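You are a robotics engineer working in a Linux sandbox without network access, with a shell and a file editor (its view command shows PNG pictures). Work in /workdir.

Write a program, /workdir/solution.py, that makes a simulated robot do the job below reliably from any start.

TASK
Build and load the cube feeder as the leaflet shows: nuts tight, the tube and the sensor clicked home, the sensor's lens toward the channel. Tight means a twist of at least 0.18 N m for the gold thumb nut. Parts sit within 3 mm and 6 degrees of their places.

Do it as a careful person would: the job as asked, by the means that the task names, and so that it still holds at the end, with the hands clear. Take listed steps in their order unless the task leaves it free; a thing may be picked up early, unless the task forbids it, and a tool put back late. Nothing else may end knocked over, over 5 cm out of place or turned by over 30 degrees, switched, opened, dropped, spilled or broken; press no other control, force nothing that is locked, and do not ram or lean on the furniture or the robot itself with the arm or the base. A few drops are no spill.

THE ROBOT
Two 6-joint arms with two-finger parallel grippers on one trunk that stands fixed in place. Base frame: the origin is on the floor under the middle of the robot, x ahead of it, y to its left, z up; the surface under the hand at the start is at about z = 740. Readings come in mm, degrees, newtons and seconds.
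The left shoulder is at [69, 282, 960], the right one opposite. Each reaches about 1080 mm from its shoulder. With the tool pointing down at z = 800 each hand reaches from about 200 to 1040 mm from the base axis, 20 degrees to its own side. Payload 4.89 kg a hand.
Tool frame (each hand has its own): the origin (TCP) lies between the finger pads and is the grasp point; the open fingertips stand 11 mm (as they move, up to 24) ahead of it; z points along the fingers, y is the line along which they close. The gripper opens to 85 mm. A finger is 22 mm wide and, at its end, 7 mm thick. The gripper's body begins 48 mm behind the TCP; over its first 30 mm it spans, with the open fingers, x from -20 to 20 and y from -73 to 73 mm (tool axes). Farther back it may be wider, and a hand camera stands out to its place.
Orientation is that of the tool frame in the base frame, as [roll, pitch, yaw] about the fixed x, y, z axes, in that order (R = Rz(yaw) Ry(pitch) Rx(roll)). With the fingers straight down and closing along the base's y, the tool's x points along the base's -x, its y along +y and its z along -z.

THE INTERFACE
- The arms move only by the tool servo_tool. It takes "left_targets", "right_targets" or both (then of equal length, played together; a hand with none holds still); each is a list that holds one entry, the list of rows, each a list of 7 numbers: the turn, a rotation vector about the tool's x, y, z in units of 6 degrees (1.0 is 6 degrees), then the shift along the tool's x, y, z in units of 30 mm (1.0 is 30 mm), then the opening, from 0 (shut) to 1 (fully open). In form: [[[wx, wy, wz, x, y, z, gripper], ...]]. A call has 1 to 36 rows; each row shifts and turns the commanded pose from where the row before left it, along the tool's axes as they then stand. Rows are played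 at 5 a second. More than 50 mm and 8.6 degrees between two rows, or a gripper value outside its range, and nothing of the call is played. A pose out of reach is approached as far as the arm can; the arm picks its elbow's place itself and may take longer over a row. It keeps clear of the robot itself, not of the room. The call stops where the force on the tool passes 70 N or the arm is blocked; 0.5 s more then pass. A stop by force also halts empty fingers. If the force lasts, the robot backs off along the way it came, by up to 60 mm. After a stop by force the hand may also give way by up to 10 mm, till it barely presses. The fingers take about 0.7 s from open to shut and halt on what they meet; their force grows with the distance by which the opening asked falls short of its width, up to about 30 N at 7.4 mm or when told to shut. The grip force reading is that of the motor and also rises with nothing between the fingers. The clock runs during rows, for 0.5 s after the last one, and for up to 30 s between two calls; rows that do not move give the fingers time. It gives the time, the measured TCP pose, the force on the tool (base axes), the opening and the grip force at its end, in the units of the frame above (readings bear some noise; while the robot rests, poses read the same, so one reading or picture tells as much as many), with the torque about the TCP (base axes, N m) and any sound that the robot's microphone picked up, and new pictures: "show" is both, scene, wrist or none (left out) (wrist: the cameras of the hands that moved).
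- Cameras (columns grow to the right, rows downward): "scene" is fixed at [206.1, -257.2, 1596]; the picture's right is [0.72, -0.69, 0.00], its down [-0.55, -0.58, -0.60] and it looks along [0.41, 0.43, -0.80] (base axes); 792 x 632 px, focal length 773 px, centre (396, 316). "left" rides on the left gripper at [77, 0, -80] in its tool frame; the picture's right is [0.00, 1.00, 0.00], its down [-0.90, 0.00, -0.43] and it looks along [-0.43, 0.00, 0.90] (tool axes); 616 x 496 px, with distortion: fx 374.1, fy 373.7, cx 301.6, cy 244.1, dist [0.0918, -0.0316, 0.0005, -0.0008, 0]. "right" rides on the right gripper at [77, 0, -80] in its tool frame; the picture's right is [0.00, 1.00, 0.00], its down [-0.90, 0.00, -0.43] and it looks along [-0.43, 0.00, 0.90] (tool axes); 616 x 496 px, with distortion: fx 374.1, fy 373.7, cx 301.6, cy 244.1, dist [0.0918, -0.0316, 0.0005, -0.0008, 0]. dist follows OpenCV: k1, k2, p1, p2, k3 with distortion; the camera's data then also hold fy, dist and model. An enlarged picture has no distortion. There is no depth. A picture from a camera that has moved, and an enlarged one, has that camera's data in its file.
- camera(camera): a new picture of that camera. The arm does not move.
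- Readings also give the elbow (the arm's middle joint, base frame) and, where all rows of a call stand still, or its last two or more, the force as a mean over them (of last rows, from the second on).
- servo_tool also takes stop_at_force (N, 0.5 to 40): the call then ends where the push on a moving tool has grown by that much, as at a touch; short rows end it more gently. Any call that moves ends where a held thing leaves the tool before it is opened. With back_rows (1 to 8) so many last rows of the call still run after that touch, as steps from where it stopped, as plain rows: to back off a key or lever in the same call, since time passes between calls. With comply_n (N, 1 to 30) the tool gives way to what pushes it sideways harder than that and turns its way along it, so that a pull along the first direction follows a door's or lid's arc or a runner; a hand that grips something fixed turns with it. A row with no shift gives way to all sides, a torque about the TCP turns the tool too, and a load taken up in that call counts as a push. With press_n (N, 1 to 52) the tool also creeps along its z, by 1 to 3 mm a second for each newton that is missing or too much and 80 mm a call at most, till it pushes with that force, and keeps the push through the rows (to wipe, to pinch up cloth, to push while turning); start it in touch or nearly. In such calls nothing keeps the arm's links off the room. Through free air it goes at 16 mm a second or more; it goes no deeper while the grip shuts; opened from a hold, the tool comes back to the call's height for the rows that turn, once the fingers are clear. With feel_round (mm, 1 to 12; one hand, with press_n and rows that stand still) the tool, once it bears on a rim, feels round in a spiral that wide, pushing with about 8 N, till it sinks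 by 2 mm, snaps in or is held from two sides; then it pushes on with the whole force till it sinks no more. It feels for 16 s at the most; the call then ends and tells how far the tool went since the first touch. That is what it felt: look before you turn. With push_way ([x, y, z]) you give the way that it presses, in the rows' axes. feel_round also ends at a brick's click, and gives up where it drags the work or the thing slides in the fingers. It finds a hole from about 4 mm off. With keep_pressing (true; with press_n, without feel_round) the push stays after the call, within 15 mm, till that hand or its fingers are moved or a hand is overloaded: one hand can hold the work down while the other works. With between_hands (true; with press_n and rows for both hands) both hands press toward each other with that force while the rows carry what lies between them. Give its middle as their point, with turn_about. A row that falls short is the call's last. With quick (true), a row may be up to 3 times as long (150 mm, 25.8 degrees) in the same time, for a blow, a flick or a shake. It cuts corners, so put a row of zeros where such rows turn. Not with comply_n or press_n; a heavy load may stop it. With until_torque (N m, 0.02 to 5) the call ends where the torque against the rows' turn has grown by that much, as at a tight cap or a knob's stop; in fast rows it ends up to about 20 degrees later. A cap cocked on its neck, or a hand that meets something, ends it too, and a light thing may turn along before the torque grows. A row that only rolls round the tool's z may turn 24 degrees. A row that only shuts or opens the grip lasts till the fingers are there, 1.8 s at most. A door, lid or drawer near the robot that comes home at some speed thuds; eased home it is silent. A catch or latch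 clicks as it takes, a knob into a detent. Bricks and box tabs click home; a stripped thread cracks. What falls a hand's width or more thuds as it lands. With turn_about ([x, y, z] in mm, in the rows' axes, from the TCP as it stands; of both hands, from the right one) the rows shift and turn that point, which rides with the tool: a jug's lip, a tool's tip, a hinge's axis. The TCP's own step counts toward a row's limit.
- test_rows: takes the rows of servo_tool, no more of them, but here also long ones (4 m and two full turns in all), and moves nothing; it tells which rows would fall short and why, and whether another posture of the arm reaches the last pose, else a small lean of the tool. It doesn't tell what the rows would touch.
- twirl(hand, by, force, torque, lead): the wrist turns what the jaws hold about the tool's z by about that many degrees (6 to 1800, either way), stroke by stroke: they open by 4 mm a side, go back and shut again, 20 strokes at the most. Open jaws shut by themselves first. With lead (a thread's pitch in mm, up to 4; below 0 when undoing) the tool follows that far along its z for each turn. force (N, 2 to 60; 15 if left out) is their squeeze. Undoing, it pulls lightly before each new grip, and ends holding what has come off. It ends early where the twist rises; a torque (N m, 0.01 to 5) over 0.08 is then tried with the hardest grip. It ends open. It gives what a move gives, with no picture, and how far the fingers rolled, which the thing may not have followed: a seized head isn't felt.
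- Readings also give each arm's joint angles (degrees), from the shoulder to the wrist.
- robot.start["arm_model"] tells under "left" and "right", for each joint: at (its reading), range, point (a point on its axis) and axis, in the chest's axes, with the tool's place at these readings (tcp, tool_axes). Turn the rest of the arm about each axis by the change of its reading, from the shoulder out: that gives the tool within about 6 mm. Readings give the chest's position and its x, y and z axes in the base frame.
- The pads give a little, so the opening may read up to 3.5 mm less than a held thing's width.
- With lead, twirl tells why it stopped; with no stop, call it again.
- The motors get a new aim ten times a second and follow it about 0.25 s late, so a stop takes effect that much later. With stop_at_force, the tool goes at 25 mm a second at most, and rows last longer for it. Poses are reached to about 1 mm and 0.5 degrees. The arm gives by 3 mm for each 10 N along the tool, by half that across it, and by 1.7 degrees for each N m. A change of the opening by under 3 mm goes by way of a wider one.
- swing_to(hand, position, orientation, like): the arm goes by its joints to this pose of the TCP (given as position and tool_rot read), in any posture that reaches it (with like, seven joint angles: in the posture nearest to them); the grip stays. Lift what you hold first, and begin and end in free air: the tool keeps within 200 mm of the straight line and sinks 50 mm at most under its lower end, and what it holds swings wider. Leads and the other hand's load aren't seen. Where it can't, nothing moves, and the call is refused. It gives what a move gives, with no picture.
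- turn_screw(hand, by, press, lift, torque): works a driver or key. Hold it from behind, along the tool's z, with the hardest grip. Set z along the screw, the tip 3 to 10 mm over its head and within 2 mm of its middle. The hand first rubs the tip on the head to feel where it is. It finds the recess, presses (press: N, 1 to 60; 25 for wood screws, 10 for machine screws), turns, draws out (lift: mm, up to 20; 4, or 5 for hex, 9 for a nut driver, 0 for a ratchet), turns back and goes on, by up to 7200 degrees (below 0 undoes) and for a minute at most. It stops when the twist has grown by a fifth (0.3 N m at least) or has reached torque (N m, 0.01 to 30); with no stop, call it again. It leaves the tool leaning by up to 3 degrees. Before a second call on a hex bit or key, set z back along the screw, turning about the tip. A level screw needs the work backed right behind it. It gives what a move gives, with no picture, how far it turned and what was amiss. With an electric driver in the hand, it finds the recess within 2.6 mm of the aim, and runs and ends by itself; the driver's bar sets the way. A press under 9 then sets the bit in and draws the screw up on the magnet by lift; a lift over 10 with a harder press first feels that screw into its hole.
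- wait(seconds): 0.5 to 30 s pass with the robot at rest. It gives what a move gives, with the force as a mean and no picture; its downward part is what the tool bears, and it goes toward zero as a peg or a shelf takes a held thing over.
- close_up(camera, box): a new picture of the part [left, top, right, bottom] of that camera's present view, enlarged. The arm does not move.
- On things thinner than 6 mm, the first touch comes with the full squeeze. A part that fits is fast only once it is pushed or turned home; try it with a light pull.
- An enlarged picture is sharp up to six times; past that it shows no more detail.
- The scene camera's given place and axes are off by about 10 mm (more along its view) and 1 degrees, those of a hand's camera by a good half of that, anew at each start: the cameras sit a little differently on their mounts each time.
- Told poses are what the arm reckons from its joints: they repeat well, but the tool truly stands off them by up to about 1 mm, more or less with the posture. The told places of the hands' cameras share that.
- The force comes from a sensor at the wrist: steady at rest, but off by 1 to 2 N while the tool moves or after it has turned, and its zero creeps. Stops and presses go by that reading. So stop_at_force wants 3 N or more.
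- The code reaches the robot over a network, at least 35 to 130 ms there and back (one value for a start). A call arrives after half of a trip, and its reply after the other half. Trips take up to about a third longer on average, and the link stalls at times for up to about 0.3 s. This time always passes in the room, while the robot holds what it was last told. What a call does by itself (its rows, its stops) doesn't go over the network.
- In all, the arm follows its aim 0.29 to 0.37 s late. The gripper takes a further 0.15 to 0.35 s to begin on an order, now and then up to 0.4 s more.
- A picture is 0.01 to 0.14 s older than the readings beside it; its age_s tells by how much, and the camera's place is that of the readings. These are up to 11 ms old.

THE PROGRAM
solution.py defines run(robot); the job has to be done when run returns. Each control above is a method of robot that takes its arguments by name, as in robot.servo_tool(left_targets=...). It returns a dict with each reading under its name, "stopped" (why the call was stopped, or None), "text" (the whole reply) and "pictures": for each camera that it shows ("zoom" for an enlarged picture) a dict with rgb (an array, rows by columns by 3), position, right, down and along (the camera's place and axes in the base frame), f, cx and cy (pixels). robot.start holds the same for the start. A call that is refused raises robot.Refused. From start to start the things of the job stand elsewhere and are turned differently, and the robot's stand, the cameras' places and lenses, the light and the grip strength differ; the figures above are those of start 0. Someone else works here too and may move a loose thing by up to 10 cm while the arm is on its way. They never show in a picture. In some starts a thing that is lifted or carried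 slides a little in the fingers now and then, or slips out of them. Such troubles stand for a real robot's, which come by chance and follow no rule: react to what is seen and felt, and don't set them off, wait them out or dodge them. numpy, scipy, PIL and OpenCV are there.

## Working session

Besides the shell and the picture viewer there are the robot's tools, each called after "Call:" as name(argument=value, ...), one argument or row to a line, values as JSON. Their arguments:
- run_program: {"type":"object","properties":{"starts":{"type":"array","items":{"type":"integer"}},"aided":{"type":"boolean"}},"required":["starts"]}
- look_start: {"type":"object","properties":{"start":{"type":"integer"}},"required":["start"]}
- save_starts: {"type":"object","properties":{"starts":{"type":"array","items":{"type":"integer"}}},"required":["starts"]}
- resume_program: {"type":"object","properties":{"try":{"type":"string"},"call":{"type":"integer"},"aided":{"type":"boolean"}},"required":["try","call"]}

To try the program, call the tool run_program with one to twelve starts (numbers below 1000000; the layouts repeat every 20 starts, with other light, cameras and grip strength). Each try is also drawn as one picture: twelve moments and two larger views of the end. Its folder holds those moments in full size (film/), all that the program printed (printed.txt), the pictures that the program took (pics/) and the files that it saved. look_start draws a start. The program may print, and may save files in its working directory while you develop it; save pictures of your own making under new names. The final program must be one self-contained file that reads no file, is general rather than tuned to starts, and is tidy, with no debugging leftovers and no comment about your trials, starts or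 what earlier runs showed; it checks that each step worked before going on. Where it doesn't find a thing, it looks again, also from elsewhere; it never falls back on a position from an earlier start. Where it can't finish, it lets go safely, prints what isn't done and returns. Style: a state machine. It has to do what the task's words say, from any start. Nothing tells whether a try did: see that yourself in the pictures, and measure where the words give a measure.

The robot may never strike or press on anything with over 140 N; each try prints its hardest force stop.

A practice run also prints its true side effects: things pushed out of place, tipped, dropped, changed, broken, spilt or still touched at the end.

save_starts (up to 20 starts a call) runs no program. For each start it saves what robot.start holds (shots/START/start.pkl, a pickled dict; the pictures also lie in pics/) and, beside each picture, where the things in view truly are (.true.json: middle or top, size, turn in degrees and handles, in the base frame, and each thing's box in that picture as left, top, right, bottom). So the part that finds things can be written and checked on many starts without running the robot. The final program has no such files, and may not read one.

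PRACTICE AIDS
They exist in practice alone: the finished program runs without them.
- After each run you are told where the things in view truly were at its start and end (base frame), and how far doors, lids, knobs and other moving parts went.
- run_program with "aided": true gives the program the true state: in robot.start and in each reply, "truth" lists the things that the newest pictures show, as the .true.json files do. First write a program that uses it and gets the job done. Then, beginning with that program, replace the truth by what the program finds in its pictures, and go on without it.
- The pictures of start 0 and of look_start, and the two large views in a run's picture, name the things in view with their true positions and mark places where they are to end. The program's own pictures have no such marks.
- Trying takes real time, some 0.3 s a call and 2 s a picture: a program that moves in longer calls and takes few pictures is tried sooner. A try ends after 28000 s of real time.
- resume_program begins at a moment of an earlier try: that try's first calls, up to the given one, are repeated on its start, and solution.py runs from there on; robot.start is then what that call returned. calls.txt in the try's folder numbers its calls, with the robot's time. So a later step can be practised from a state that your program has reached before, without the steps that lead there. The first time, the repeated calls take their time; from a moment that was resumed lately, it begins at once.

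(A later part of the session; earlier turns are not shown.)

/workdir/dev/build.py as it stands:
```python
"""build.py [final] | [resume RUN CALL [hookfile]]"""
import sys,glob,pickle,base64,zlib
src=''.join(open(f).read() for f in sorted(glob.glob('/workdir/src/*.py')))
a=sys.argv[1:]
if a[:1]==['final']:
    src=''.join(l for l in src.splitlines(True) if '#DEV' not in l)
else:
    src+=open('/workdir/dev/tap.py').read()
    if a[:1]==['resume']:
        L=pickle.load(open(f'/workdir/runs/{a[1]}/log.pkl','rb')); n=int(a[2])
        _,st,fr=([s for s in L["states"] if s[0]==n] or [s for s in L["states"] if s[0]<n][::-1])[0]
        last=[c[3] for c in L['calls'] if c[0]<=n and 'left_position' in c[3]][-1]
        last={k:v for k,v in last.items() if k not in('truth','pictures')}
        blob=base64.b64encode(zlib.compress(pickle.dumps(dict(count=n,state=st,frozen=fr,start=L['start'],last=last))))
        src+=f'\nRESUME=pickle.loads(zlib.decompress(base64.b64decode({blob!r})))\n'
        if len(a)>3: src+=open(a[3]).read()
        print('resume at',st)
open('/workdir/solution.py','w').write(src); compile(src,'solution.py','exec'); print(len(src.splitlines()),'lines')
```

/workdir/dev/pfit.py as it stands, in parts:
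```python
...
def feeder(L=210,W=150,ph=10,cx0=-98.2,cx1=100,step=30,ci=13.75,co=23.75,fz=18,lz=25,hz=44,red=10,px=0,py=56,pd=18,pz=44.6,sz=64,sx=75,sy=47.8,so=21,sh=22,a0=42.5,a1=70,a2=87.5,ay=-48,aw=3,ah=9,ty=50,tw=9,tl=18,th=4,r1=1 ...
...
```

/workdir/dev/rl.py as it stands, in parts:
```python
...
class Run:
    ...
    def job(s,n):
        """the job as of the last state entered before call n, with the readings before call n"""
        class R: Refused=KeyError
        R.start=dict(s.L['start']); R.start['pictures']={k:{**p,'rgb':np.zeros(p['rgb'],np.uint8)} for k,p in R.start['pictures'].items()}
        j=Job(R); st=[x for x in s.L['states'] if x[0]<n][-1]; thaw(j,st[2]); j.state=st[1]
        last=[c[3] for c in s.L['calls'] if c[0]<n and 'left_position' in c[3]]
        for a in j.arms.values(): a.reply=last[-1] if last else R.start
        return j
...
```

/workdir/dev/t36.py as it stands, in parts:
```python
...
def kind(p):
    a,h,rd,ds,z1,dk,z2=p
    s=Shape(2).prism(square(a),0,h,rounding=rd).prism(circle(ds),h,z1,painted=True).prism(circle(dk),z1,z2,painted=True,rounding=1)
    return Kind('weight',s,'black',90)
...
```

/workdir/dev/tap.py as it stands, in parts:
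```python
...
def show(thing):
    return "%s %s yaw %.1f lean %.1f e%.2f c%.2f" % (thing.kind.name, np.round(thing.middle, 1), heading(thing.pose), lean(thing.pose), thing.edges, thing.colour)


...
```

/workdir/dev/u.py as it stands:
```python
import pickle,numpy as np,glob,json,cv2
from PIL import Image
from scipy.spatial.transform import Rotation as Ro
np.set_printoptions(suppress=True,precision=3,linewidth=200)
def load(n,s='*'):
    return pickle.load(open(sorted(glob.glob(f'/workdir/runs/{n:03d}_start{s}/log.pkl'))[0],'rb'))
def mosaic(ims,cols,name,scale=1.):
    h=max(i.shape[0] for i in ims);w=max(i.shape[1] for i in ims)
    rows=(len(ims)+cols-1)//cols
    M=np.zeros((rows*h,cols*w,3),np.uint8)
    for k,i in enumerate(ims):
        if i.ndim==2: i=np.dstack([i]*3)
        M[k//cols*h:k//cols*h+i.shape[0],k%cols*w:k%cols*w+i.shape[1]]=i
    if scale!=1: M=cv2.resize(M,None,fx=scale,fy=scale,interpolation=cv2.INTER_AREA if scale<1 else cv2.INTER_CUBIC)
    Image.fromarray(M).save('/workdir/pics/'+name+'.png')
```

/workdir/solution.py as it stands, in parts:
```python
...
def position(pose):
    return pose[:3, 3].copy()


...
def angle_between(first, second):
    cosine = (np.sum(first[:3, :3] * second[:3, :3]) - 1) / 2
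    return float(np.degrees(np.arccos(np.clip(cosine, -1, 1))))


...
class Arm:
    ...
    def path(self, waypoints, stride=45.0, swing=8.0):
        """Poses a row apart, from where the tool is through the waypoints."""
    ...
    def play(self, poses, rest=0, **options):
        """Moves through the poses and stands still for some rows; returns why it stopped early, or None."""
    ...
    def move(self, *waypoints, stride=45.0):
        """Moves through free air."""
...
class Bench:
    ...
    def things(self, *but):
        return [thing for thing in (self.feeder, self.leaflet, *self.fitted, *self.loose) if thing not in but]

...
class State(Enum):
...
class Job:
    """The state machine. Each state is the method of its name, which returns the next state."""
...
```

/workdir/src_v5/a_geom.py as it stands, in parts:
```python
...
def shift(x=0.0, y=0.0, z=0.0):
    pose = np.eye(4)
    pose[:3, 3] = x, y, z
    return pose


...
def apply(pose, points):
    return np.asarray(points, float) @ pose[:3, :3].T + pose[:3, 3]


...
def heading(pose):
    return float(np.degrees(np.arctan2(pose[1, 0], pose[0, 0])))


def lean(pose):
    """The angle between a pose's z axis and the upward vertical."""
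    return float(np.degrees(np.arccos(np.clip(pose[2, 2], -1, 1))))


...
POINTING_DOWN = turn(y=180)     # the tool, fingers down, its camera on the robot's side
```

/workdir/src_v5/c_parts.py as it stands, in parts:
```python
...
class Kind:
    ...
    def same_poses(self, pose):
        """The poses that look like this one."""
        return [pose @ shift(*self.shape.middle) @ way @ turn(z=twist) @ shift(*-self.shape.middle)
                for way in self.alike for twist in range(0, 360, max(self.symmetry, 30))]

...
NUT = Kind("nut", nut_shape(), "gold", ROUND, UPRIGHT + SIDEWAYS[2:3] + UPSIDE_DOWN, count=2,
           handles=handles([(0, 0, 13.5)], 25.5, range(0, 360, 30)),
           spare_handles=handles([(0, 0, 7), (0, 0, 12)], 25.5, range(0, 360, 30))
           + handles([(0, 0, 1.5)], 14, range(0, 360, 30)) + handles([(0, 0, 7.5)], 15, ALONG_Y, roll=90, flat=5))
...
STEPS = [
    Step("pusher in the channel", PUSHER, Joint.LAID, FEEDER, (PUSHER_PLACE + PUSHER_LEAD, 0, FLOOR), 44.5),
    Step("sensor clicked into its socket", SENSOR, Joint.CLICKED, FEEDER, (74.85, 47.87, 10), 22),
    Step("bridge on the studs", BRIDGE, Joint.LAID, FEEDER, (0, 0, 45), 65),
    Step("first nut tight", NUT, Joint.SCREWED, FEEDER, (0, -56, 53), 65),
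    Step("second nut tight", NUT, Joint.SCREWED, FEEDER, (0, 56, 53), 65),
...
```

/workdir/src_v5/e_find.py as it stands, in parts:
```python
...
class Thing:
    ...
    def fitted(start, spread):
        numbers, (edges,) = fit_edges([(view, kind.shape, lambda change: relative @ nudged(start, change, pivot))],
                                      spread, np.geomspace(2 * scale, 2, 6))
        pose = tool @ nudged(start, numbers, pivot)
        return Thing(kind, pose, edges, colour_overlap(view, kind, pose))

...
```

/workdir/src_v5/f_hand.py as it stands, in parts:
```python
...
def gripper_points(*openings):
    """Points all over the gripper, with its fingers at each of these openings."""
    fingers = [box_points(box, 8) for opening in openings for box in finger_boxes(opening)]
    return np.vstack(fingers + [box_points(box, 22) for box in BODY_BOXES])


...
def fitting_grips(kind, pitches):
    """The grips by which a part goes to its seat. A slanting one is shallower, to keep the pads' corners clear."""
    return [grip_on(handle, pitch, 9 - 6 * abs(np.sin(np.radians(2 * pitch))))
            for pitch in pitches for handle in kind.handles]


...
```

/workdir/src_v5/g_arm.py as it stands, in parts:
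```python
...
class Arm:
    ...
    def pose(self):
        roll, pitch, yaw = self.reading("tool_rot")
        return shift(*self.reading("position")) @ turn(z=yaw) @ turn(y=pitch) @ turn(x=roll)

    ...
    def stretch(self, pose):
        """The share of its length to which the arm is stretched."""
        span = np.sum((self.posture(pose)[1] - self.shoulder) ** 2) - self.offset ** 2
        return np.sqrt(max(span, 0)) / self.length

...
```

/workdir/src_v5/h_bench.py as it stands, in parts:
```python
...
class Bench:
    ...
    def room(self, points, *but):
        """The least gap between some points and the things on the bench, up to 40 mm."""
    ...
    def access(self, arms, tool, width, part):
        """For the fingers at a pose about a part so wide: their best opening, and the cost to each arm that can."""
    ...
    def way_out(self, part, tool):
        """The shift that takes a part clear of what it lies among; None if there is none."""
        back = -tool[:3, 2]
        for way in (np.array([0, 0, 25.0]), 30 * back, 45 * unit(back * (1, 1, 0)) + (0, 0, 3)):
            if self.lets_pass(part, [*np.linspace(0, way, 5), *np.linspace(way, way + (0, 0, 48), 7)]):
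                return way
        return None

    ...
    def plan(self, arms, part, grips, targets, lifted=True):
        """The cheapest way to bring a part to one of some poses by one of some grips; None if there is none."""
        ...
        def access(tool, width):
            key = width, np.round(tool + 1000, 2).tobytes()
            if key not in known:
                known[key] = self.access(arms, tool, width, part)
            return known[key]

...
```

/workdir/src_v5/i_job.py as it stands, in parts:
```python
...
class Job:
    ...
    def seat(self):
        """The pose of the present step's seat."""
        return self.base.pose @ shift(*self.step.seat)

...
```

View /workdir/runs/029_start102/film.png

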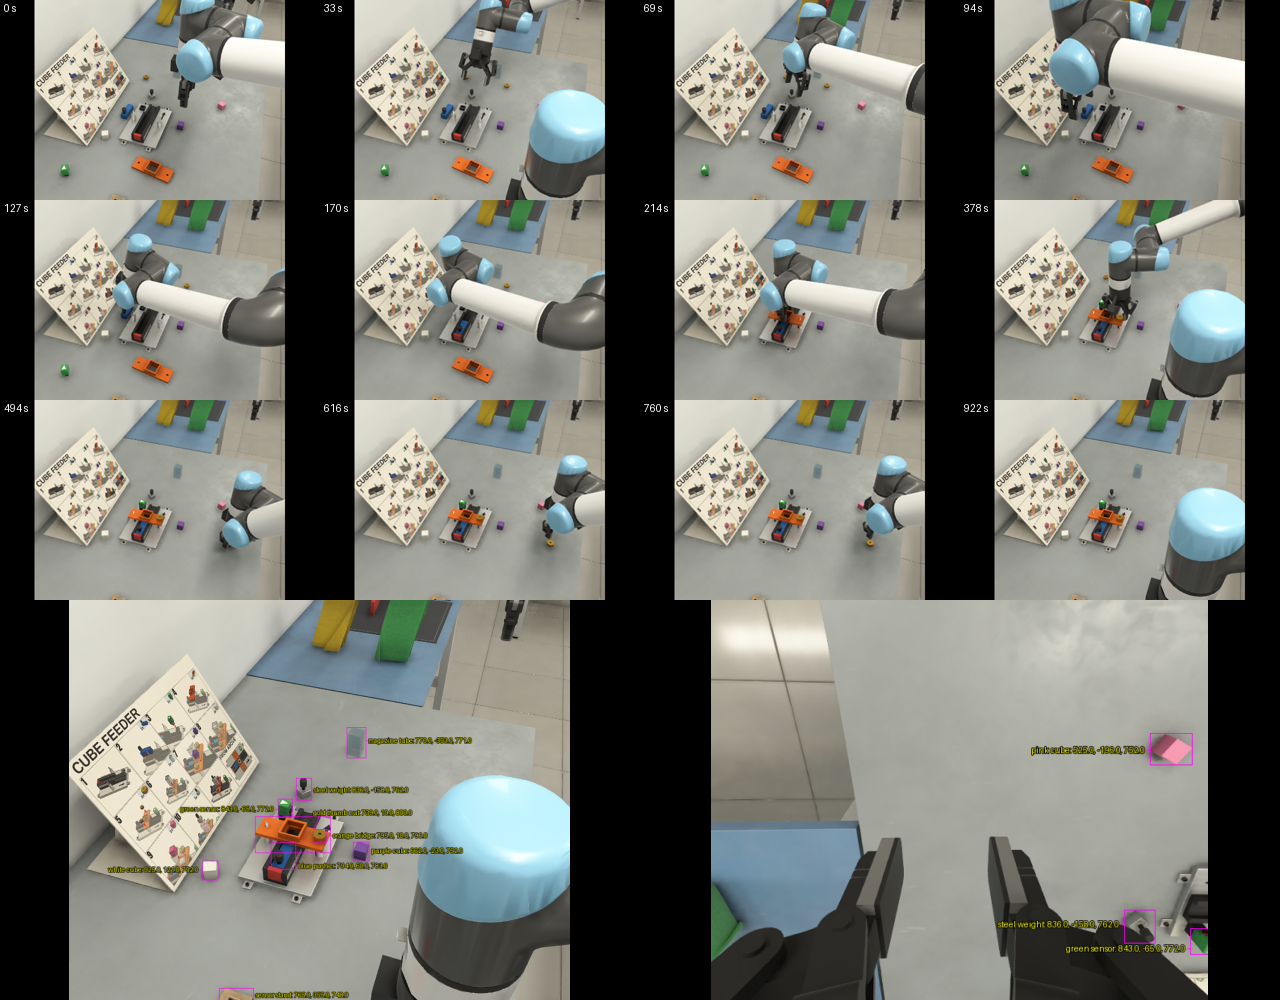

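```bash
cd /workdir; ls runs/029_start102 runs/029_start102/pics | head -30; ls runs/029_start102/pics | wc -l; sed -n 1,12p runs/029_start102/calls.txt | cut -c1-200; ls runs | tr '\n' ' '; df -h /workdir | tail -1; nproc
```

```text
runs/029_start102:
calls.txt
film
film.png
pics
printed.txt
solution.py

runs/029_start102/pics:
000_left.json
000_left.png
000_right.json
000_right.png
000_scene.json
000_scene.png
003_left.json
003_left.png
006_left.json
006_left.png
010_right.json
010_right.png
012_right.json
012_right.png
015_zoom.json
015_zoom.png
017_zoom.json
017_zoom.png
020_zoom.json
020_zoom.png
022_zoom.json
380
1 1.9 s servo_tool
2 3.9 s servo_tool
3 3.9 s camera
4 7.8 s servo_tool
5 7.8 s camera
6 12.4 s servo_tool
7 15.1 s servo_tool
8 15.1 s camera
9 17.3 s servo_tool
10 17.4 s camera
11 22.8 s servo_tool
12 22.8 s close_up
002_start0 003_start0 004_start0 005_start0 006_start0 007_start1 007_start10 007_start2 007_start3 007_start4 007_start5 007_start6 007_start7 007_start8 007_start9 008_start0 008_start11 008_start12 008_start13 008_start14 008_start15 008_start16 008_start17 008_start18 008_start19 009_start0 009_start2 009_start7 010_start0 011_start0 011_start1 011_start2 011_start3 012_start10 012_start11 012_start4 012_start5 012_start6 012_start7 012_start8 012_start9 013_start6 014_start6 015_start11 015_start12 015_start6 016_start11 016_start12 016_start6 017_start11 017_start12 017_start6 018_start13 018_start14 018_start15 018_start16 019_start10 019_start11 019_start4 019_start5 019_start6 019_start7 019_start8 019_start9 020_start6 021_start8 022_start8 023_start12 023_start13 023_start14 023_start15 023_start16 023_start17 024_start20 024_start21 024_start22 024_start23 024_start32 024_start33 024_start34 024_start35 024_start36 024_start37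 024_start38 024_start39 025_start20 025_start35 025_start44 025_start45 025_start46 025_start47 025_start48 025_start49 026_start47 027_start20 028_start50 028_start51 028_start52 028_start53 028_start54 028_start56 028_start57 028_start58 029_start100 029_start101 029_start102 029_start103 029_start104 029_start105 029_start106 029_start107 029_start108 029_start109 /dev/vda        252G  8.7G   73G  11% /
2
```

```bash
cd /workdir; cp solution.py dev/final_029.py; cat dev/h_one.py; python dev/build.py; cat >> solution.py <<'E'

def _stop(self):
    for t in self.bench.things(): print("   thing", show(t), np.round(position(t.pose)))
    return State.DONE
Job.review = _stop
E
cat src/d_view.py | sed -n 1,120p
```

```text
def HOOK(job):
    Job.run_down = lambda self: State.DONE
2203 lines
# ---------------------------------------------------------------- pictures

CONTRAST = np.array([[1 / 3, 1.0, 0.5], [1 / 3, 0.0, -1.0], [1 / 3, -1.0, 0.5]], np.float32)
EDGE_CONTRAST = 3.0
COLOURS = {     # hue and its tolerance, saturation range, brightness range; the table is a grey of 1
    "red": (3, 8, 0.45, 1, 0.3, 9),
    "orange": (20, 9, 0.55, 1, 0.2, 9),
    "tan": (31, 7, 0.25, 0.55, 0.3, 9),
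    "gold": (43, 10, 0.5, 1, 0.2, 9),
    "cream": (47, 28, 0.04, 0.25, 0.45, 9),
    "green": (128, 22, 0.25, 1, 0.2, 9),
    "glass": (205, 22, 0.05, 0.38, 0.45, 9),
    "blue": (215, 12, 0.4, 1, 0.2, 9),
    "purple": (270, 18, 0.25, 1, 0.2, 9),
    "pink": (338, 13, 0.22, 0.7, 0.3, 9),
    "black": (0, 180, 0, 0.4, 0, 0.5),
    "vivid": (0, 180, 0.45, 1, 0.3, 9),
}


class View:
    """One picture and the pose of its camera. tint is the table's colour in that camera."""

    def __init__(self, rgb, focal, centre, lens, pose, tint):
        self.rgb, self.focal, self.centre, self.lens, self.pose, self.tint = rgb, focal, centre, lens, pose, tint
        self.size = np.array(rgb.shape[1::-1])
        self.screens = []       # (shape, pose in the camera's frame) of what may hide things

    def about(self, point, radius, resolution):
        """The part of the picture about a point, at so many pixels per mm."""
        middle, half, scale = self.project(point), radius * self.scale_at(point), resolution / self.scale_at(point)
        low = np.clip(np.rint(middle - half), 0, self.size - 8).astype(int)
        high = np.clip(np.rint(middle + half), low + 8, self.size).astype(int)
        rgb = cv2.resize(self.rgb[low[1]:high[1], low[0]:high[0]], None, fx=scale, fy=scale,
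                         interpolation=cv2.INTER_AREA if scale < 1 else cv2.INTER_CUBIC)
        view = View(rgb, self.focal * scale, (self.centre - low + 0.5) * scale - 0.5, self.lens, self.pose, self.tint)
        view.screens = self.screens
        return view

    def pixels(self, points):
        """Where points in the camera's frame show."""
        flat = points[..., :2] / np.maximum(points[..., 2:], 1.0)
        if self.lens is not None:
            k1, k2, p1, p2, k3 = self.lens
            x, y = flat[..., 0], flat[..., 1]
            r2 = np.minimum(x * x + y * y, 1.5)
            gain = 1 + r2 * (k1 + r2 * (k2 + r2 * k3))
            flat = np.stack([x * gain + 2 * p1 * x * y + p2 * (r2 + 2 * x * x),
                             y * gain + 2 * p2 * x * y + p1 * (r2 + 2 * y * y)], axis=-1)
        return flat * self.focal + self.centre

    def project(self, points):
        return self.pixels(apply(inverse(self.pose), points))

    def rays(self, pixels):
        """Directions of sight in the base frame."""
        flat = (np.asarray(pixels, float).reshape(-1, 2) - self.centre) / self.focal
        if self.lens is not None:
            flat = cv2.undistortPoints(flat[:, None], np.eye(3), self.lens)[:, 0]
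        return unit(np.column_stack([flat, np.ones(len(flat))])) @ self.pose[:3, :3].T

    def on_level(self, pixels, z):
        """The points at height z that show at these pixels."""
        rays = self.rays(pixels)
        return self.pose[:3, 3] + rays * ((z - self.pose[2, 3]) / np.minimum(rays[:, 2:], -1e-3))

    def inside(self, pixels, border=0):
        return np.all((pixels >= border) & (pixels <= self.size - 1 - border), axis=-1)

    def scale_at(self, point):
        """Pixels per mm at a point."""
        return self.focal[0] / max(apply(inverse(self.pose), point)[2], 1.0)

    def behind(self, solids):
        """The same view, aware that these (shape, pose) may hide things."""
        view = copy.copy(self)
        view.screens = self.screens + [(shape, inverse(self.pose) @ pose) for shape, pose in solids]
        return view

    def screened(self, points):
        """Which points (in the camera's frame) lie behind a screen."""
        hidden = np.zeros(len(points), bool)
        for shape, pose in self.screens:
            back = inverse(pose)
            hidden |= shape.hides(apply(back, points), back[:3, 3], grown=0.8)
        return hidden

    def shows(self, points):
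        """Which points (in the base frame) are in plain view."""
        return self.inside(self.project(points)) & ~self.screened(apply(inverse(self.pose), points))

    def edge_points(self, shape, relative):
        """The edge points that show of a shape at a camera-frame pose, their pixels and their normals."""
        eye = inverse(relative)[:3, 3]
        rows = shape.seen_from(eye)
        own = shape.rounded(rows, eye)
        points = apply(relative, own)
        pixels = self.pixels(points)
        along = self.pixels(points + 0.1 * shape.table[rows, 3:6] @ relative[:3, :3].T) - pixels
        end_on = np.linalg.norm(along, axis=1) < 0.02 * self.focal[0] / np.maximum(points[:, 2], 1.0)
        keep = self.inside(pixels, 3) & ~end_on & (points[:, 2] > 10) & ~self.screened(points)
        self.rows = rows[keep]  #DEV
        return own[keep], pixels[keep], unit(along[keep, ::-1] * (1, -1))

    def sample(self, image, pixels):
        flat = pixels.reshape(len(pixels), -1, 2).astype(np.float32)
        values = cv2.remap(image, flat[..., 0], flat[..., 1], cv2.INTER_LINEAR, borderMode=cv2.BORDER_REPLICATE)
        return values.reshape(pixels.shape[:-1] + image.shape[2:])

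    @cached_property
    def smooth(self):
        return cv2.GaussianBlur(self.rgb, (0, 0), 0.9)

    @cached_property
    def tones(self):
        tones = cv2.cvtColor(np.maximum(cv2.GaussianBlur(self.rgb, (0, 0), 1.2), 1) / self.tint, cv2.COLOR_RGB2HSV)
        return cv2.split(tones)

    def coloured(self, colour):
        """Which pixels bear a colour."""
```

Call:
run_program(
  starts=[102],
  aided=true,
)

```text
start 102: the program ran to its end; ended at 111 s after 63 calls; force stops 0; side effects: none; picture: runs/030_start102/film.png
truly, at the start (base frame, mm): blue pusher middle [898.0, -26.0, 765.0], turned -93.0 degrees; orange bridge middle [699.0, 200.0, 751.0], turned -97.0 degrees; purple cube middle [662.0, -23.0, 752.0], turned 2.0 degrees; white cube middle [925.0, 121.0, 752.0], turned -154.0 degrees; pink cube middle [525.0, -196.0, 752.0], turned -120.0 degrees; steel weight middle [836.0, -158.0, 762.0], turned 53.0 degrees; gold thumb nut middle [911.0, -280.0, 747.0], turned 49.0 degrees; gold thumb nut middle [704.0, -283.0, 747.0], turned 81.0 degrees; magazine tube middle [770.0, -353.0, 771.0], turned 87.0 degrees; green sensor middle [971.0, 315.0, 762.0], turned 28.0 degrees; sensor stand middle [765.0, 355.0, 748.0], turned -90.0 degrees
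truly, at the end (base frame, mm): blue pusher middle [898.0, -26.0, 765.0], turned -93.0 degrees; orange bridge middle [699.0, 200.0, 751.0], turned -97.0 degrees; purple cube middle [662.0, -23.0, 752.0], turned 2.0 degrees; white cube middle [925.0, 121.0, 752.0], turned -154.0 degrees; pink cube middle [525.0, -196.0, 752.0], turned -120.0 degrees; steel weight middle [836.0, -158.0, 762.0], turned 53.0 degrees; gold thumb nut middle [911.0, -280.0, 747.0], turned 49.0 degrees; gold thumb nut middle [704.0, -283.0, 747.0], turned 81.0 degrees; magazine tube middle [770.0, -353.0, 771.0], turned 87.0 degrees; green sensor middle [971.0, 315.0, 762.0], turned 28.0 degrees; feeder leaflet middle [1069.0, -20.0, 873.0], turned -88.0 degrees; sensor stand middle [765.0, 355.0, 748.0], turned -90.0 degrees
done 0 real 189 s {'servo_tool': 90, 'camera': 10, 'close_up': 42}
```

```bash
cd /workdir; grep -v "^  #" runs/030_start102/trace.txt | cut -c1-170 | tail -45; cat dev/rl.py; cat dev/t24.py
```

```text
   cal feeder [793.4   5.9 772.6] yaw -89.8 lean 0.6 e0.95 c0.70
   calibrated right [2.54 0.26 1.75] [-0.28  0.3   0.4 ] [795.5   10.08 739.89] -89.90496367754423 0.15983406960436536
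   cal feeder [783.2  10.3 770. ] yaw -89.8 lean 0.3 e0.92 c0.94
   cal feeder [793.8  -0.4 769.4] yaw -90.0 lean 0.4 e0.94 c0.85
   cal feeder [802.1   1.9 771.4] yaw -89.6 lean 0.3 e0.89 c0.67
   cal feeder [800.8   1.3 770.6] yaw -89.7 lean 0.3 e0.95 c0.65
   cal feeder [786.3   2.9 770. ] yaw -89.8 lean 0.3 e0.89 c0.88
   cal feeder [792.5  -0.4 770.4] yaw -89.8 lean 0.3 e0.94 c0.92
   calibrated left [10.17  3.06 -0.8 ] [0.04 0.13 0.31] [794.43  10.41 740.79] -89.93731956646698 0.19335379829254984
== SURVEY @35 pusher
   seen pusher [915.3 -19.  765.5] yaw -44.5 lean 0.0 e0.57 c0.71 0.96
   seen sensor [971.8 315.4 762.8] yaw 28.1 lean 0.0 e0.77 c0.90 1.0
   seen bridge [698.9 200.4 751.8] yaw 82.8 lean 0.0 e0.93 c0.98 1.0
   seen sensor stand [765.1 355.9 749.3] yaw 0.1 lean 0.0 e0.85 c0.92 1.0
   seen purple cube [661.9 -22.4 753.3] yaw 2.4 lean 0.0 e0.94 c0.95 1.0
   seen white cube [752.1 540.5 753.3] yaw 41.0 lean 0.0 e0.30 c0.18 1.0
   seen white cube [687.  172.3 753.3] yaw 82.7 lean 0.0 e0.23 c0.16 0.75
   seen white cube [747.9 569.2 753.3] yaw -4.0 lean 0.0 e0.26 c0.10 1.0
   seen weight [691.1 194.6 753.1] yaw -0.4 lean 90.0 e0.32 c0.00 0.77
   forget pusher
   seen pusher [898.1 -25.9 765.5] yaw -92.2 lean 0.0 e0.85 c0.94 1.0
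   seen white cube [924.9 121.4 753.3] yaw 25.2 lean 0.0 e0.93 c0.97 1.0
   seen weight [866.5   7.4 762.9] yaw 86.7 lean 0.0 e0.26 c0.02 0.67
   seen weight [692.2 204.4 753.1] yaw -97.1 lean 90.0 e0.33 c0.04 0.78
   seen weight [824.3 127.6 753.1] yaw -90.4 lean 90.0 e0.26 c0.03 0.98
   seen nut [ 705.  -282.3  748.3] yaw -0.2 lean 0.0 e1.00 c0.98 1.0
   seen nut [ 912.2 -279.4  748.3] yaw -2.0 lean 0.0 e0.99 c0.94 1.0
   seen pink cube [ 525.8 -195.8  753.3] yaw 60.0 lean 0.0 e0.82 c0.98 1.0
   seen weight [ 836.2 -157.4  762.9] yaw 53.4 lean 0.0 e0.93 c0.92 1.0
   seen tube [ 770.5 -352.1  771.8] yaw -3.0 lean 0.0 e0.98 c0.91 1.0
leaflet merit 79.48617172241211
== REVIEW @63 pusher
   thing feeder [794.4  10.4 772.7] yaw -89.9 lean 0.0 e1.00 c1.00 [794.  10. 741.]
   thing leaflet [1100.6  -19.  1190.8] yaw -88.4 lean 0.0 e0.91 c0.73 [976. -22. 741.]
   thing sensor [971.8 315.4 762.8] yaw 28.1 lean 0.0 e0.77 c0.90 [972. 315. 741.]
   thing bridge [698.9 200.4 751.8] yaw 82.8 lean 0.0 e0.93 c0.98 [699. 200. 741.]
   thing sensor stand [765.1 355.9 749.3] yaw 0.1 lean 0.0 e0.85 c0.92 [765. 356. 741.]
   thing purple cube [661.9 -22.4 753.3] yaw 2.4 lean 0.0 e0.94 c0.95 [662. -22. 741.]
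   thing pusher [898.1 -25.9 765.5] yaw -92.2 lean 0.0 e0.85 c0.94 [898. -26. 741.]
   thing white cube [924.9 121.4 753.3] yaw 25.2 lean 0.0 e0.93 c0.97 [925. 121. 741.]
   thing nut [ 705.  -282.3  748.3] yaw -0.2 lean 0.0 e1.00 c0.98 [ 705. -282.  741.]
   thing nut [ 912.2 -279.4  748.3] yaw -2.0 lean 0.0 e0.99 c0.94 [ 912. -279.  741.]
   thing pink cube [ 525.8 -195.8  753.3] yaw 60.0 lean 0.0 e0.82 c0.98 [ 526. -196.  741.]
   thing weight [ 836.2 -157.4  762.9] yaw 53.4 lean 0.0 e0.93 c0.92 [ 836. -157.  741.]
   thing tube [ 770.5 -352.1  771.8] yaw -3.0 lean 0.0 e0.98 c0.91 [ 771. -352.  741.]
from core import *
exec(open('/workdir/dev/tap.py').read())
class Run:
    def __init__(s,name):
        s.dir=glob.glob(f'/workdir/runs/{name}')[0]; s.L=pickle.load(open(s.dir+'/log.pkl','rb')); s.name=os.path.basename(s.dir)
        s.calls={c[0]:c for c in s.L['calls']}
    def job(s,n):
        """the job as of the last state entered before call n, with the readings before call n"""
        class R: Refused=KeyError
        R.start=dict(s.L['start']); R.start['pictures']={k:{**p,'rgb':np.zeros(p['rgb'],np.uint8)} for k,p in R.start['pictures'].items()}
        j=Job(R); st=[x for x in s.L['states'] if x[0]<n][-1]; thaw(j,st[2]); j.state=st[1]
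        last=[c[3] for c in s.L['calls'] if c[0]<n and 'left_position' in c[3]]
        for a in j.arms.values(): a.reply=last[-1] if last else R.start
        return j
    def picture(s,n):
        k,p=next(iter(s.calls[n][3]['pictures'].items()))
        files=sorted((f for f in glob.glob(s.dir+'/pics/*.png')),key=lambda f:int(os.path.basename(f).split('_')[0]))
        order=[m for m,c in s.calls.items() if c[3]['pictures']]
        f=files[len(files)-len(order)+order.index(n)]
        return {**p,'rgb':np.array(Image.open(f))[...,:3]}
    def view(s,n):
        j=s.job(n); p=s.picture(n); a=j.arms[s.calls[n][2]['camera']]
        return j,a.view_of(p,told_pose(p))
    def pics(s,state=None):
        out=[]
        for n,c in s.calls.items():
            if c[1] in('camera','close_up'):
                st=[x for x in s.L['states'] if x[0]<n][-1]
                if state is None or st[1] in state.split(): out.append(n)
        return out
from rl import *
import sys,time
part=int(sys.argv[1]); only=sys.argv[3:]; every=int(sys.argv[2])
o=pickle.load(open(f'/tmp/drops{part}.pkl','rb')); runs={}; out=[]
for i,(name,n,k,E) in enumerate(o):
    if (only and k.split()[-1] not in only) or i%every: continue
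    r=runs.get(name) or runs.setdefault(name,Run(name)); j=r.job(n); K=KINDS[k]; b=j.bench; step=j.step; arms=list(j.arms.values())
    E=K.right_way_up(E); t=Thing(K,E); b.loose.append(t); j.part=t
    seat=shift(z=j.rim_height-8)@j.seat if step.joint is Joint.DROPPED else j.seat
    res=[]; t0=time.time()
    if np.linalg.norm((E-j.seat)[:2,3])<3 and lean(E)<6 and E[2,3]<j.seat[2,3]+j.rim_height-2: res=['in']
    else:
      for leg in range(6):
        if b.plan(arms,t,fitting_grips(K,(0,) if K is NUT else (0,15,-15,30,-30)),[seat]): res.append('seat'); break
        p=b.plan_relay(arms,t)
        if p is None:
            d=b.plan_drag(arms,t)
            if d is None: res.append('NONE'); break
            res.append('drag'); t.pose=shift(*d[2])@t.pose; continue
        t.pose=K.right_way_up(p.target); res.append(round(lean(t.pose)))
      else: res.append('LOOP')
    out.append((part,i,name,n,k,E,res,time.time()-t0,apply(inverse(b.feeder.pose),apply(E,K.shape.middle))))
pickle.dump(out,open(f'/tmp/t24_{part}.pkl','wb'))
```

```bash
cd /workdir/dev; cat core.py; cat > t37.py <<'E'
from rl import *
r=Run('030_start102'); j=r.job(10**6); b=j.bench
j.steps=j.steps[4:]
for s in STEPS[:4]:
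    t=min([t for t in b.loose if t.kind is s.kind],key=lambda t:t.pose[0,3]); b.loose.remove(t); b.fitted.append(Thing(s.kind,b.feeder.pose@shift(*s.seat)))
nut=[t for t in b.loose if t.kind is NUT][0]; arms=list(j.arms.values())
print(b.plan(arms,nut,fitting_grips(NUT,(0,)),[j.seat]))
for g in fitting_grips(NUT,(0,)):
    tool=j.seat@g.pose
    print(round(heading(tool)),b.access(arms,tool,g.width,nut)[0],[(t.kind.name,round(b.room(apply(tool,gripper_points(26,35)),*[o for o in b.things() if o is not t]),1)) for t in b.things() if t in b.fitted or t in(b.leaflet,b.feeder)])
E
python t37.py; sed -n 150,215p ../runs/029_start102/calls.txt | tr '\n' ';'
```

```text
from u import *
import os
for f in sorted(glob.glob('/workdir/src/*.py')):
    exec(compile(open(f).read(),f,'exec'))
def mkview(p,mount=np.eye(4),tint=None):
    told=shift(*p['position']); told[:3,:3]=Rotation.from_matrix(np.column_stack([p['right'],p['down'],p['along']])).as_matrix()
    rgb=np.asarray(p['rgb'],np.float32)
    if tint is None: tint=np.median(rgb[:300].reshape(-1,3),0)
    v=View(rgb,np.array([p['f'],p.get('fy') or p['f']]),np.array([p['cx'],p['cy']])-.5,None if p.get('dist') is None else np.array(p['dist'],float),told@mount,tint.astype(np.float32))
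    v.told=told
    if 'tool' in p:
        t,R=p['tool']; T=shift(*t); T[:3,:3]=R; v.tool=T
        v=v.behind([(finger_shape(round(p['width'])),T)])
    return v
def draw(view,items,up=1,text=''):
    im=cv2.resize(np.clip(view.rgb,0,255).astype(np.uint8),None,fx=up,fy=up,interpolation=cv2.INTER_CUBIC)
    for shape,pose in items:
        rows,px,n=view.edge_points(shape,inverse(view.pose)@pose)
        if not len(px): continue
        off,con=view.find_edges(px,n,2)
        for p,o,c in zip(px,off,con):
            q=((p+.5)*up-.5)
            cv2.circle(im,(int(q[0]*16),int(q[1]*16)),22,(0,255,0) if abs(o)<1.5 and c>EDGE_CONTRAST else (255,0,255),-1,cv2.LINE_AA,4)
    if text: cv2.putText(im,text,(3,20),0,.7,(255,255,0),2)
    return im
None
90 35 [('feeder', np.float64(10.5)), ('leaflet', 40.0), ('pusher', np.float64(19.4)), ('sensor', 40.0), ('bridge', np.float64(2.9)), ('nut', 40.0)]
120 35 [('feeder', np.float64(10.5)), ('leaflet', 40.0), ('pusher', np.float64(17.2)), ('sensor', np.float64(38.8)), ('bridge', np.float64(1.6)), ('nut', 40.0)]
150 50 [('feeder', np.float64(10.4)), ('leaflet', 40.0), ('pusher', np.float64(25.2)), ('sensor', np.float64(31.5)), ('bridge', np.float64(4.5)), ('nut', 40.0)]
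-180 50 [('feeder', np.float64(10.4)), ('leaflet', 40.0), ('pusher', np.float64(32.5)), ('sensor', np.float64(29.1)), ('bridge', np.float64(4.5)), ('nut', 40.0)]
-150 50 [('feeder', np.float64(10.4)), ('leaflet', 40.0), ('pusher', np.float64(21.9)), ('sensor', np.float64(29.9)), ('bridge', np.float64(4.5)), ('nut', 40.0)]
-120 35 [('feeder', np.float64(10.5)), ('leaflet', 40.0), ('pusher', np.float64(17.1)), ('sensor', np.float64(30.4)), ('bridge', np.float64(1.6)), ('nut', 40.0)]
-90 35 [('feeder', np.float64(10.5)), ('leaflet', 40.0), ('pusher', np.float64(19.4)), ('sensor', 40.0), ('bridge', np.float64(2.9)), ('nut', 40.0)]
-60 35 [('feeder', np.float64(10.5)), ('leaflet', 40.0), ('pusher', np.float64(17.2)), ('sensor', np.float64(38.8)), ('bridge', np.float64(1.6)), ('nut', 40.0)]
-30 50 [('feeder', np.float64(10.4)), ('leaflet', np.float64(40.0)), ('pusher', np.float64(25.2)), ('sensor', np.float64(31.5)), ('bridge', np.float64(4.5)), ('nut', 40.0)]
0 50 [('feeder', np.float64(10.4)), ('leaflet', np.float64(40.0)), ('pusher', np.float64(32.5)), ('sensor', np.float64(29.1)), ('bridge', np.float64(4.5)), ('nut', 40.0)]
30 50 [('feeder', np.float64(10.4)), ('leaflet', np.float64(40.0)), ('pusher', np.float64(21.9)), ('sensor', np.float64(29.9)), ('bridge', np.float64(4.5)), ('nut', 40.0)]
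60 35 [('feeder', np.float64(10.5)), ('leaflet', 40.0), ('pusher', np.float64(17.1)), ('sensor', np.float64(30.4)), ('bridge', np.float64(1.6)), ('nut', 40.0)]
150 251.9 s servo_tool;151 253.7 s servo_tool;152 315.5 s twirl;153 317.3 s servo_tool;154 378.5 s twirl;155 380.3 s servo_tool;156 413.8 s twirl;157 415.0 s servo_tool;158 427.7 s twirl;159 428.9 s servo_tool;160 441.0 s twirl;161 442.8 s servo_tool;162 444.6 s servo_tool;163 444.7 s camera;164 444.8 s close_up;165 446.9 s servo_tool;166 447.0 s camera;167 447.0 s close_up;168 455.1 s servo_tool;169 455.1 s camera;170 455.2 s close_up;171 456.6 s servo_tool;172 459.0 s servo_tool;173 459.0 s close_up;174 460.6 s servo_tool;175 462.4 s servo_tool;176 462.5 s close_up;177 467.8 s servo_tool;178 467.8 s close_up;179 469.5 s servo_tool;180 472.4 s servo_tool;181 475.0 s servo_tool;182 476.9 s servo_tool;183 476.9 s camera;184 477.0 s close_up;185 485.3 s servo_tool;186 490.0 s servo_tool;187 490.1 s camera;188 490.2 s close_up;189 491.5 s servo_tool;190 493.9 s servo_tool;191 494.0 s close_up;192 496.1 s servo_tool;193 497.9 s servo_tool;194 498.0 s close_up;195 500.2 s servo_tool;196 500.3 s close_up;197 501.9 s servo_tool;198 504.6 s servo_tool;199 506.9 s servo_tool;200 508.7 s servo_tool;201 508.7 s camera;202 508.8 s close_up;203 516.9 s servo_tool;204 521.6 s servo_tool;205 521.7 s camera;206 521.8 s close_up;207 523.1 s servo_tool;208 525.5 s servo_tool;209 525.6 s close_up;210 527.5 s servo_tool;211 529.3 s servo_tool;212 529.4 s close_up;213 531.6 s servo_tool;214 531.7 s close_up;215 533.4 s servo_tool;
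```

```bash
cd /workdir/dev; cat >> t37.py <<'E'
print()
for g in fitting_grips(NUT,(0,)):
    tool=j.seat@g.pose; t2=nut.pose@g.pose
    print(round(heading(tool)),{a.name:round(c,1) for a,c in b.access(arms,tool,g.width,nut)[1].items()},{a.name:round(c,1) for a,c in b.access(arms,t2,g.width,nut)[1].items()},[round(a.stretch(tool),3) for a in arms], b.way_out(nut,t2))
print(np.array([same for same in NUT.same_poses(j.seat)])[:,2]@fitting_grips(NUT,(0,))[0].pose[:,2], lean(nut.pose@fitting_grips(NUT,(0,))[0].pose))
E
python t37.py | tail -14
```

```text
90 {'left': np.float64(3.5)} {'right': np.float64(0.4)} [np.float64(0.964), np.float64(0.976)] [ 0.  0. 25.]
120 {'left': np.float64(3.8)} {'right': np.float64(0.5)} [np.float64(0.964), np.float64(0.976)] [ 0.  0. 25.]
150 {'left': np.float64(2.7)} {'right': np.float64(0.6)} [np.float64(0.964), np.float64(0.976)] [ 0.  0. 25.]
-180 {'left': np.float64(2.7)} {'right': np.float64(0.9)} [np.float64(0.964), np.float64(0.976)] [ 0.  0. 25.]
-150 {'left': np.float64(2.8)} {'right': np.float64(1.3)} [np.float64(0.964), np.float64(0.976)] [ 0.  0. 25.]
-120 {'left': np.float64(4.0)} {'right': np.float64(1.7)} [np.float64(0.964), np.float64(0.976)] [ 0.  0. 25.]
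-90 {'left': np.float64(3.9)} {} [np.float64(0.964), np.float64(0.976)] [ 0.  0. 25.]
-60 {'left': np.float64(4.8)} {'right': np.float64(1.8)} [np.float64(0.964), np.float64(0.976)] [ 0.  0. 25.]
-30 {} {'right': np.float64(1.3)} [np.float64(0.964), np.float64(0.976)] [ 0.  0. 25.]
0 {} {'right': np.float64(0.9)} [np.float64(0.964), np.float64(0.976)] [ 0.  0. 25.]
30 {'left': np.float64(3.7)} {'right': np.float64(0.7)} [np.float64(0.964), np.float64(0.976)] [ 0.  0. 25.]
60 {'left': np.float64(4.3)} {'right': np.float64(0.5)} [np.float64(0.964), np.float64(0.976)] [ 0.  0. 25.]
[-1. -1. -1. -1. -1. -1. -1. -1. -1. -1. -1. -1.] 180.0
```

```bash
cd /workdir/dev; cat > t38.py <<'E'
from rl import *
for n in ['030_start102','024_start22','024_start20','024_start21','024_start35']:
    r=Run(n); j=r.job(60)
    for a in j.arms.values(): print(n,a.name,a.shoulder,round(a.length),round(a.offset),round(a.wrist_link),round(a.tool_length),[round(a.stretch(shift(*p)@POINTING_DOWN),3) for p in [(851,10,800),(971,315,775),(912,-279,750)]])
    print(r.L['start']['chest position'])
E
python t38.py; sed -n 64,110p ../runs/029_start102/calls.txt | tr '\n' ';'
```

```text
030_start102 left [ 59.8 420.  960.1] 817 -134 100 242 [np.float64(0.961), np.float64(0.991), np.float64(1.217)]
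030_start102 right [  59.8 -420.   960.1] 817 134 100 242 [np.float64(0.973), np.float64(1.303), np.float64(0.923)]
[-0.2, 0.0, 960.1]
024_start22 left [ 60.2 420.1 960.1] 817 -134 100 242 [np.float64(0.961), np.float64(0.99), np.float64(1.217)]
024_start22 right [  60.2 -419.9  960.1] 817 134 100 242 [np.float64(0.972), np.float64(1.302), np.float64(0.922)]
[0.2, 0.1, 960.1]
024_start20 left [ 59.9 420.  960. ] 817 -134 100 242 [np.float64(0.961), np.float64(0.991), np.float64(1.217)]
024_start20 right [  59.9 -420.   960. ] 817 134 100 242 [np.float64(0.972), np.float64(1.303), np.float64(0.923)]
[-0.1, -0.0, 960.0]
024_start21 left [ 60.  420.  959.9] 817 -134 100 242 [np.float64(0.961), np.float64(0.99), np.float64(1.217)]
024_start21 right [  60.  -420.   959.9] 817 134 100 242 [np.float64(0.972), np.float64(1.303), np.float64(0.923)]
[-0.0, -0.0, 959.9]
024_start35 left [ 59.9 420.  960.1] 817 -134 100 242 [np.float64(0.961), np.float64(0.991), np.float64(1.217)]
024_start35 right [  59.9 -420.   960.1] 817 134 100 242 [np.float64(0.973), np.float64(1.303), np.float64(0.923)]
[-0.1, 0.0, 960.1]
64 116.0 s camera;65 120.5 s servo_tool;66 125.8 s servo_tool;67 125.9 s camera;68 126.0 s close_up;69 127.4 s servo_tool;70 129.8 s servo_tool;71 129.9 s close_up;72 131.8 s servo_tool;73 133.6 s servo_tool;74 133.7 s close_up;75 136.5 s servo_tool;76 136.6 s close_up;77 137.0 s camera;78 138.5 s servo_tool;79 143.6 s servo_tool;80 146.0 s servo_tool;81 147.8 s servo_tool;82 149.4 s servo_tool;83 149.5 s camera;84 149.7 s close_up;85 152.1 s servo_tool;86 152.1 s camera;87 152.2 s close_up;88 156.2 s servo_tool;89 156.2 s camera;90 156.3 s close_up;91 157.7 s servo_tool;92 160.1 s servo_tool;93 160.2 s close_up;94 162.3 s servo_tool;95 164.1 s servo_tool;96 164.1 s close_up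;97 170.1 s servo_tool;98 170.2 s close_up;99 170.6 s camera;100 172.1 s servo_tool;101 175.2 s servo_tool;102 177.0 s servo_tool;103 179.6 s servo_tool;104 181.4 s servo_tool;105 182.6 s servo_tool;106 184.3 s servo_tool;107 184.3 s camera;108 184.4 s close_up;109 189.6 s servo_tool;110 189.6 s camera;
```

```bash
cd /workdir; python dev/build.py final >/dev/null; cat >> solution.py <<'E'

def run(robot):
    arm = Arm(robot, "right")
    arm.move(shift(600, -200, 1000) @ POINTING_DOWN)
    for z in (1000, 920):
        for x in range(820, 921, 5):
            goal = shift(x, -200, z) @ POINTING_DOWN
            if arm.stretch(goal) < 0.965: continue
            arm.play(arm.path([goal]), rest=2)
            print(z, x, round(arm.stretch(goal), 3), np.round(position(arm.pose) - position(goal), 1), round(angle_between(arm.pose, goal), 1), arm.reply["right_joint angles"][3], arm.reply["time_s"])
            if arm.stretch(goal) > 1.005: break
        arm.move(shift(700, -200, 1000) @ POINTING_DOWN)
E
```

```text
(no output)
```

Call:
run_program(
  starts=[102],
  aided=true,
)

```text
start 102: the program ran to its end; ended at 25 s after 15 calls; force stops 0; side effects: none; picture: runs/031_start102/film.png
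truly, at the start (base frame, mm): blue pusher middle [898.0, -26.0, 765.0], turned -93.0 degrees; orange bridge middle [699.0, 200.0, 751.0], turned -97.0 degrees; purple cube middle [662.0, -23.0, 752.0], turned 2.0 degrees; white cube middle [925.0, 121.0, 752.0], turned -154.0 degrees; pink cube middle [525.0, -196.0, 752.0], turned -120.0 degrees; steel weight middle [836.0, -158.0, 762.0], turned 53.0 degrees; gold thumb nut middle [911.0, -280.0, 747.0], turned 49.0 degrees; gold thumb nut middle [704.0, -283.0, 747.0], turned 81.0 degrees; magazine tube middle [770.0, -353.0, 771.0], turned 87.0 degrees; green sensor middle [971.0, 315.0, 762.0], turned 28.0 degrees; sensor stand middle [765.0, 355.0, 748.0], turned -90.0 degrees
truly, at the end (base frame, mm): blue pusher middle [898.0, -26.0, 765.0], turned -93.0 degrees; orange bridge middle [699.0, 200.0, 751.0], turned -97.0 degrees; purple cube middle [662.0, -23.0, 752.0], turned 2.0 degrees; white cube middle [925.0, 121.0, 752.0], turned -154.0 degrees; pink cube middle [525.0, -196.0, 752.0], turned -120.0 degrees; steel weight middle [836.0, -158.0, 762.0], turned 53.0 degrees; gold thumb nut middle [911.0, -280.0, 747.0], turned 49.0 degrees; gold thumb nut middle [704.0, -283.0, 747.0], turned 81.0 degrees; magazine tube middle [770.0, -353.0, 771.0], turned 87.0 degrees; green sensor middle [971.0, 315.0, 762.0], turned 28.0 degrees; sensor stand middle [765.0, 355.0, 748.0], turned -90.0 degrees; feeder leaflet middle [1069.0, -20.0, 873.0], turned -88.0 degrees
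1000 880 0.968 [-0.1 -0.4 -0.3] 0.2 29.5 4.5
1000 885 0.973 [ 0.1  0.  -0.2] 0.3 26.7 5.7
1000 890 0.979 [-0.2 -0.5 -0.1] 0.3 23.8 6.9
1000 895 0.984 [0.2 0.4 0.1] 0.2 20.3 8.2
1000 900 0.99 [ 0.  -0.4  0.2] 0.2 16.5 9.4
1000 905 0.996 [0.1 0.4 0.2] 0.2 10.2 10.6
1000 910 1.001 [-0.5 -0.2 -0.4] 0.5 1.1 12.7
1000 915 1.007 [-5.4 -0.2 -0.4] 0.5 1.1 13.5
920 905 0.966 [-0.5 -0.3  0.7] 0.2 30.7 18.6
920 910 0.972 [-0.6  0.3 -0.5] 0.1 28.1 19.8
920 915 0.978 [-0.6 -0.3  0. ] 0.1 25.2 21.1
920 920 0.983 [-0.6  0.2 -0.6] 0.2 22.1 22.3
```

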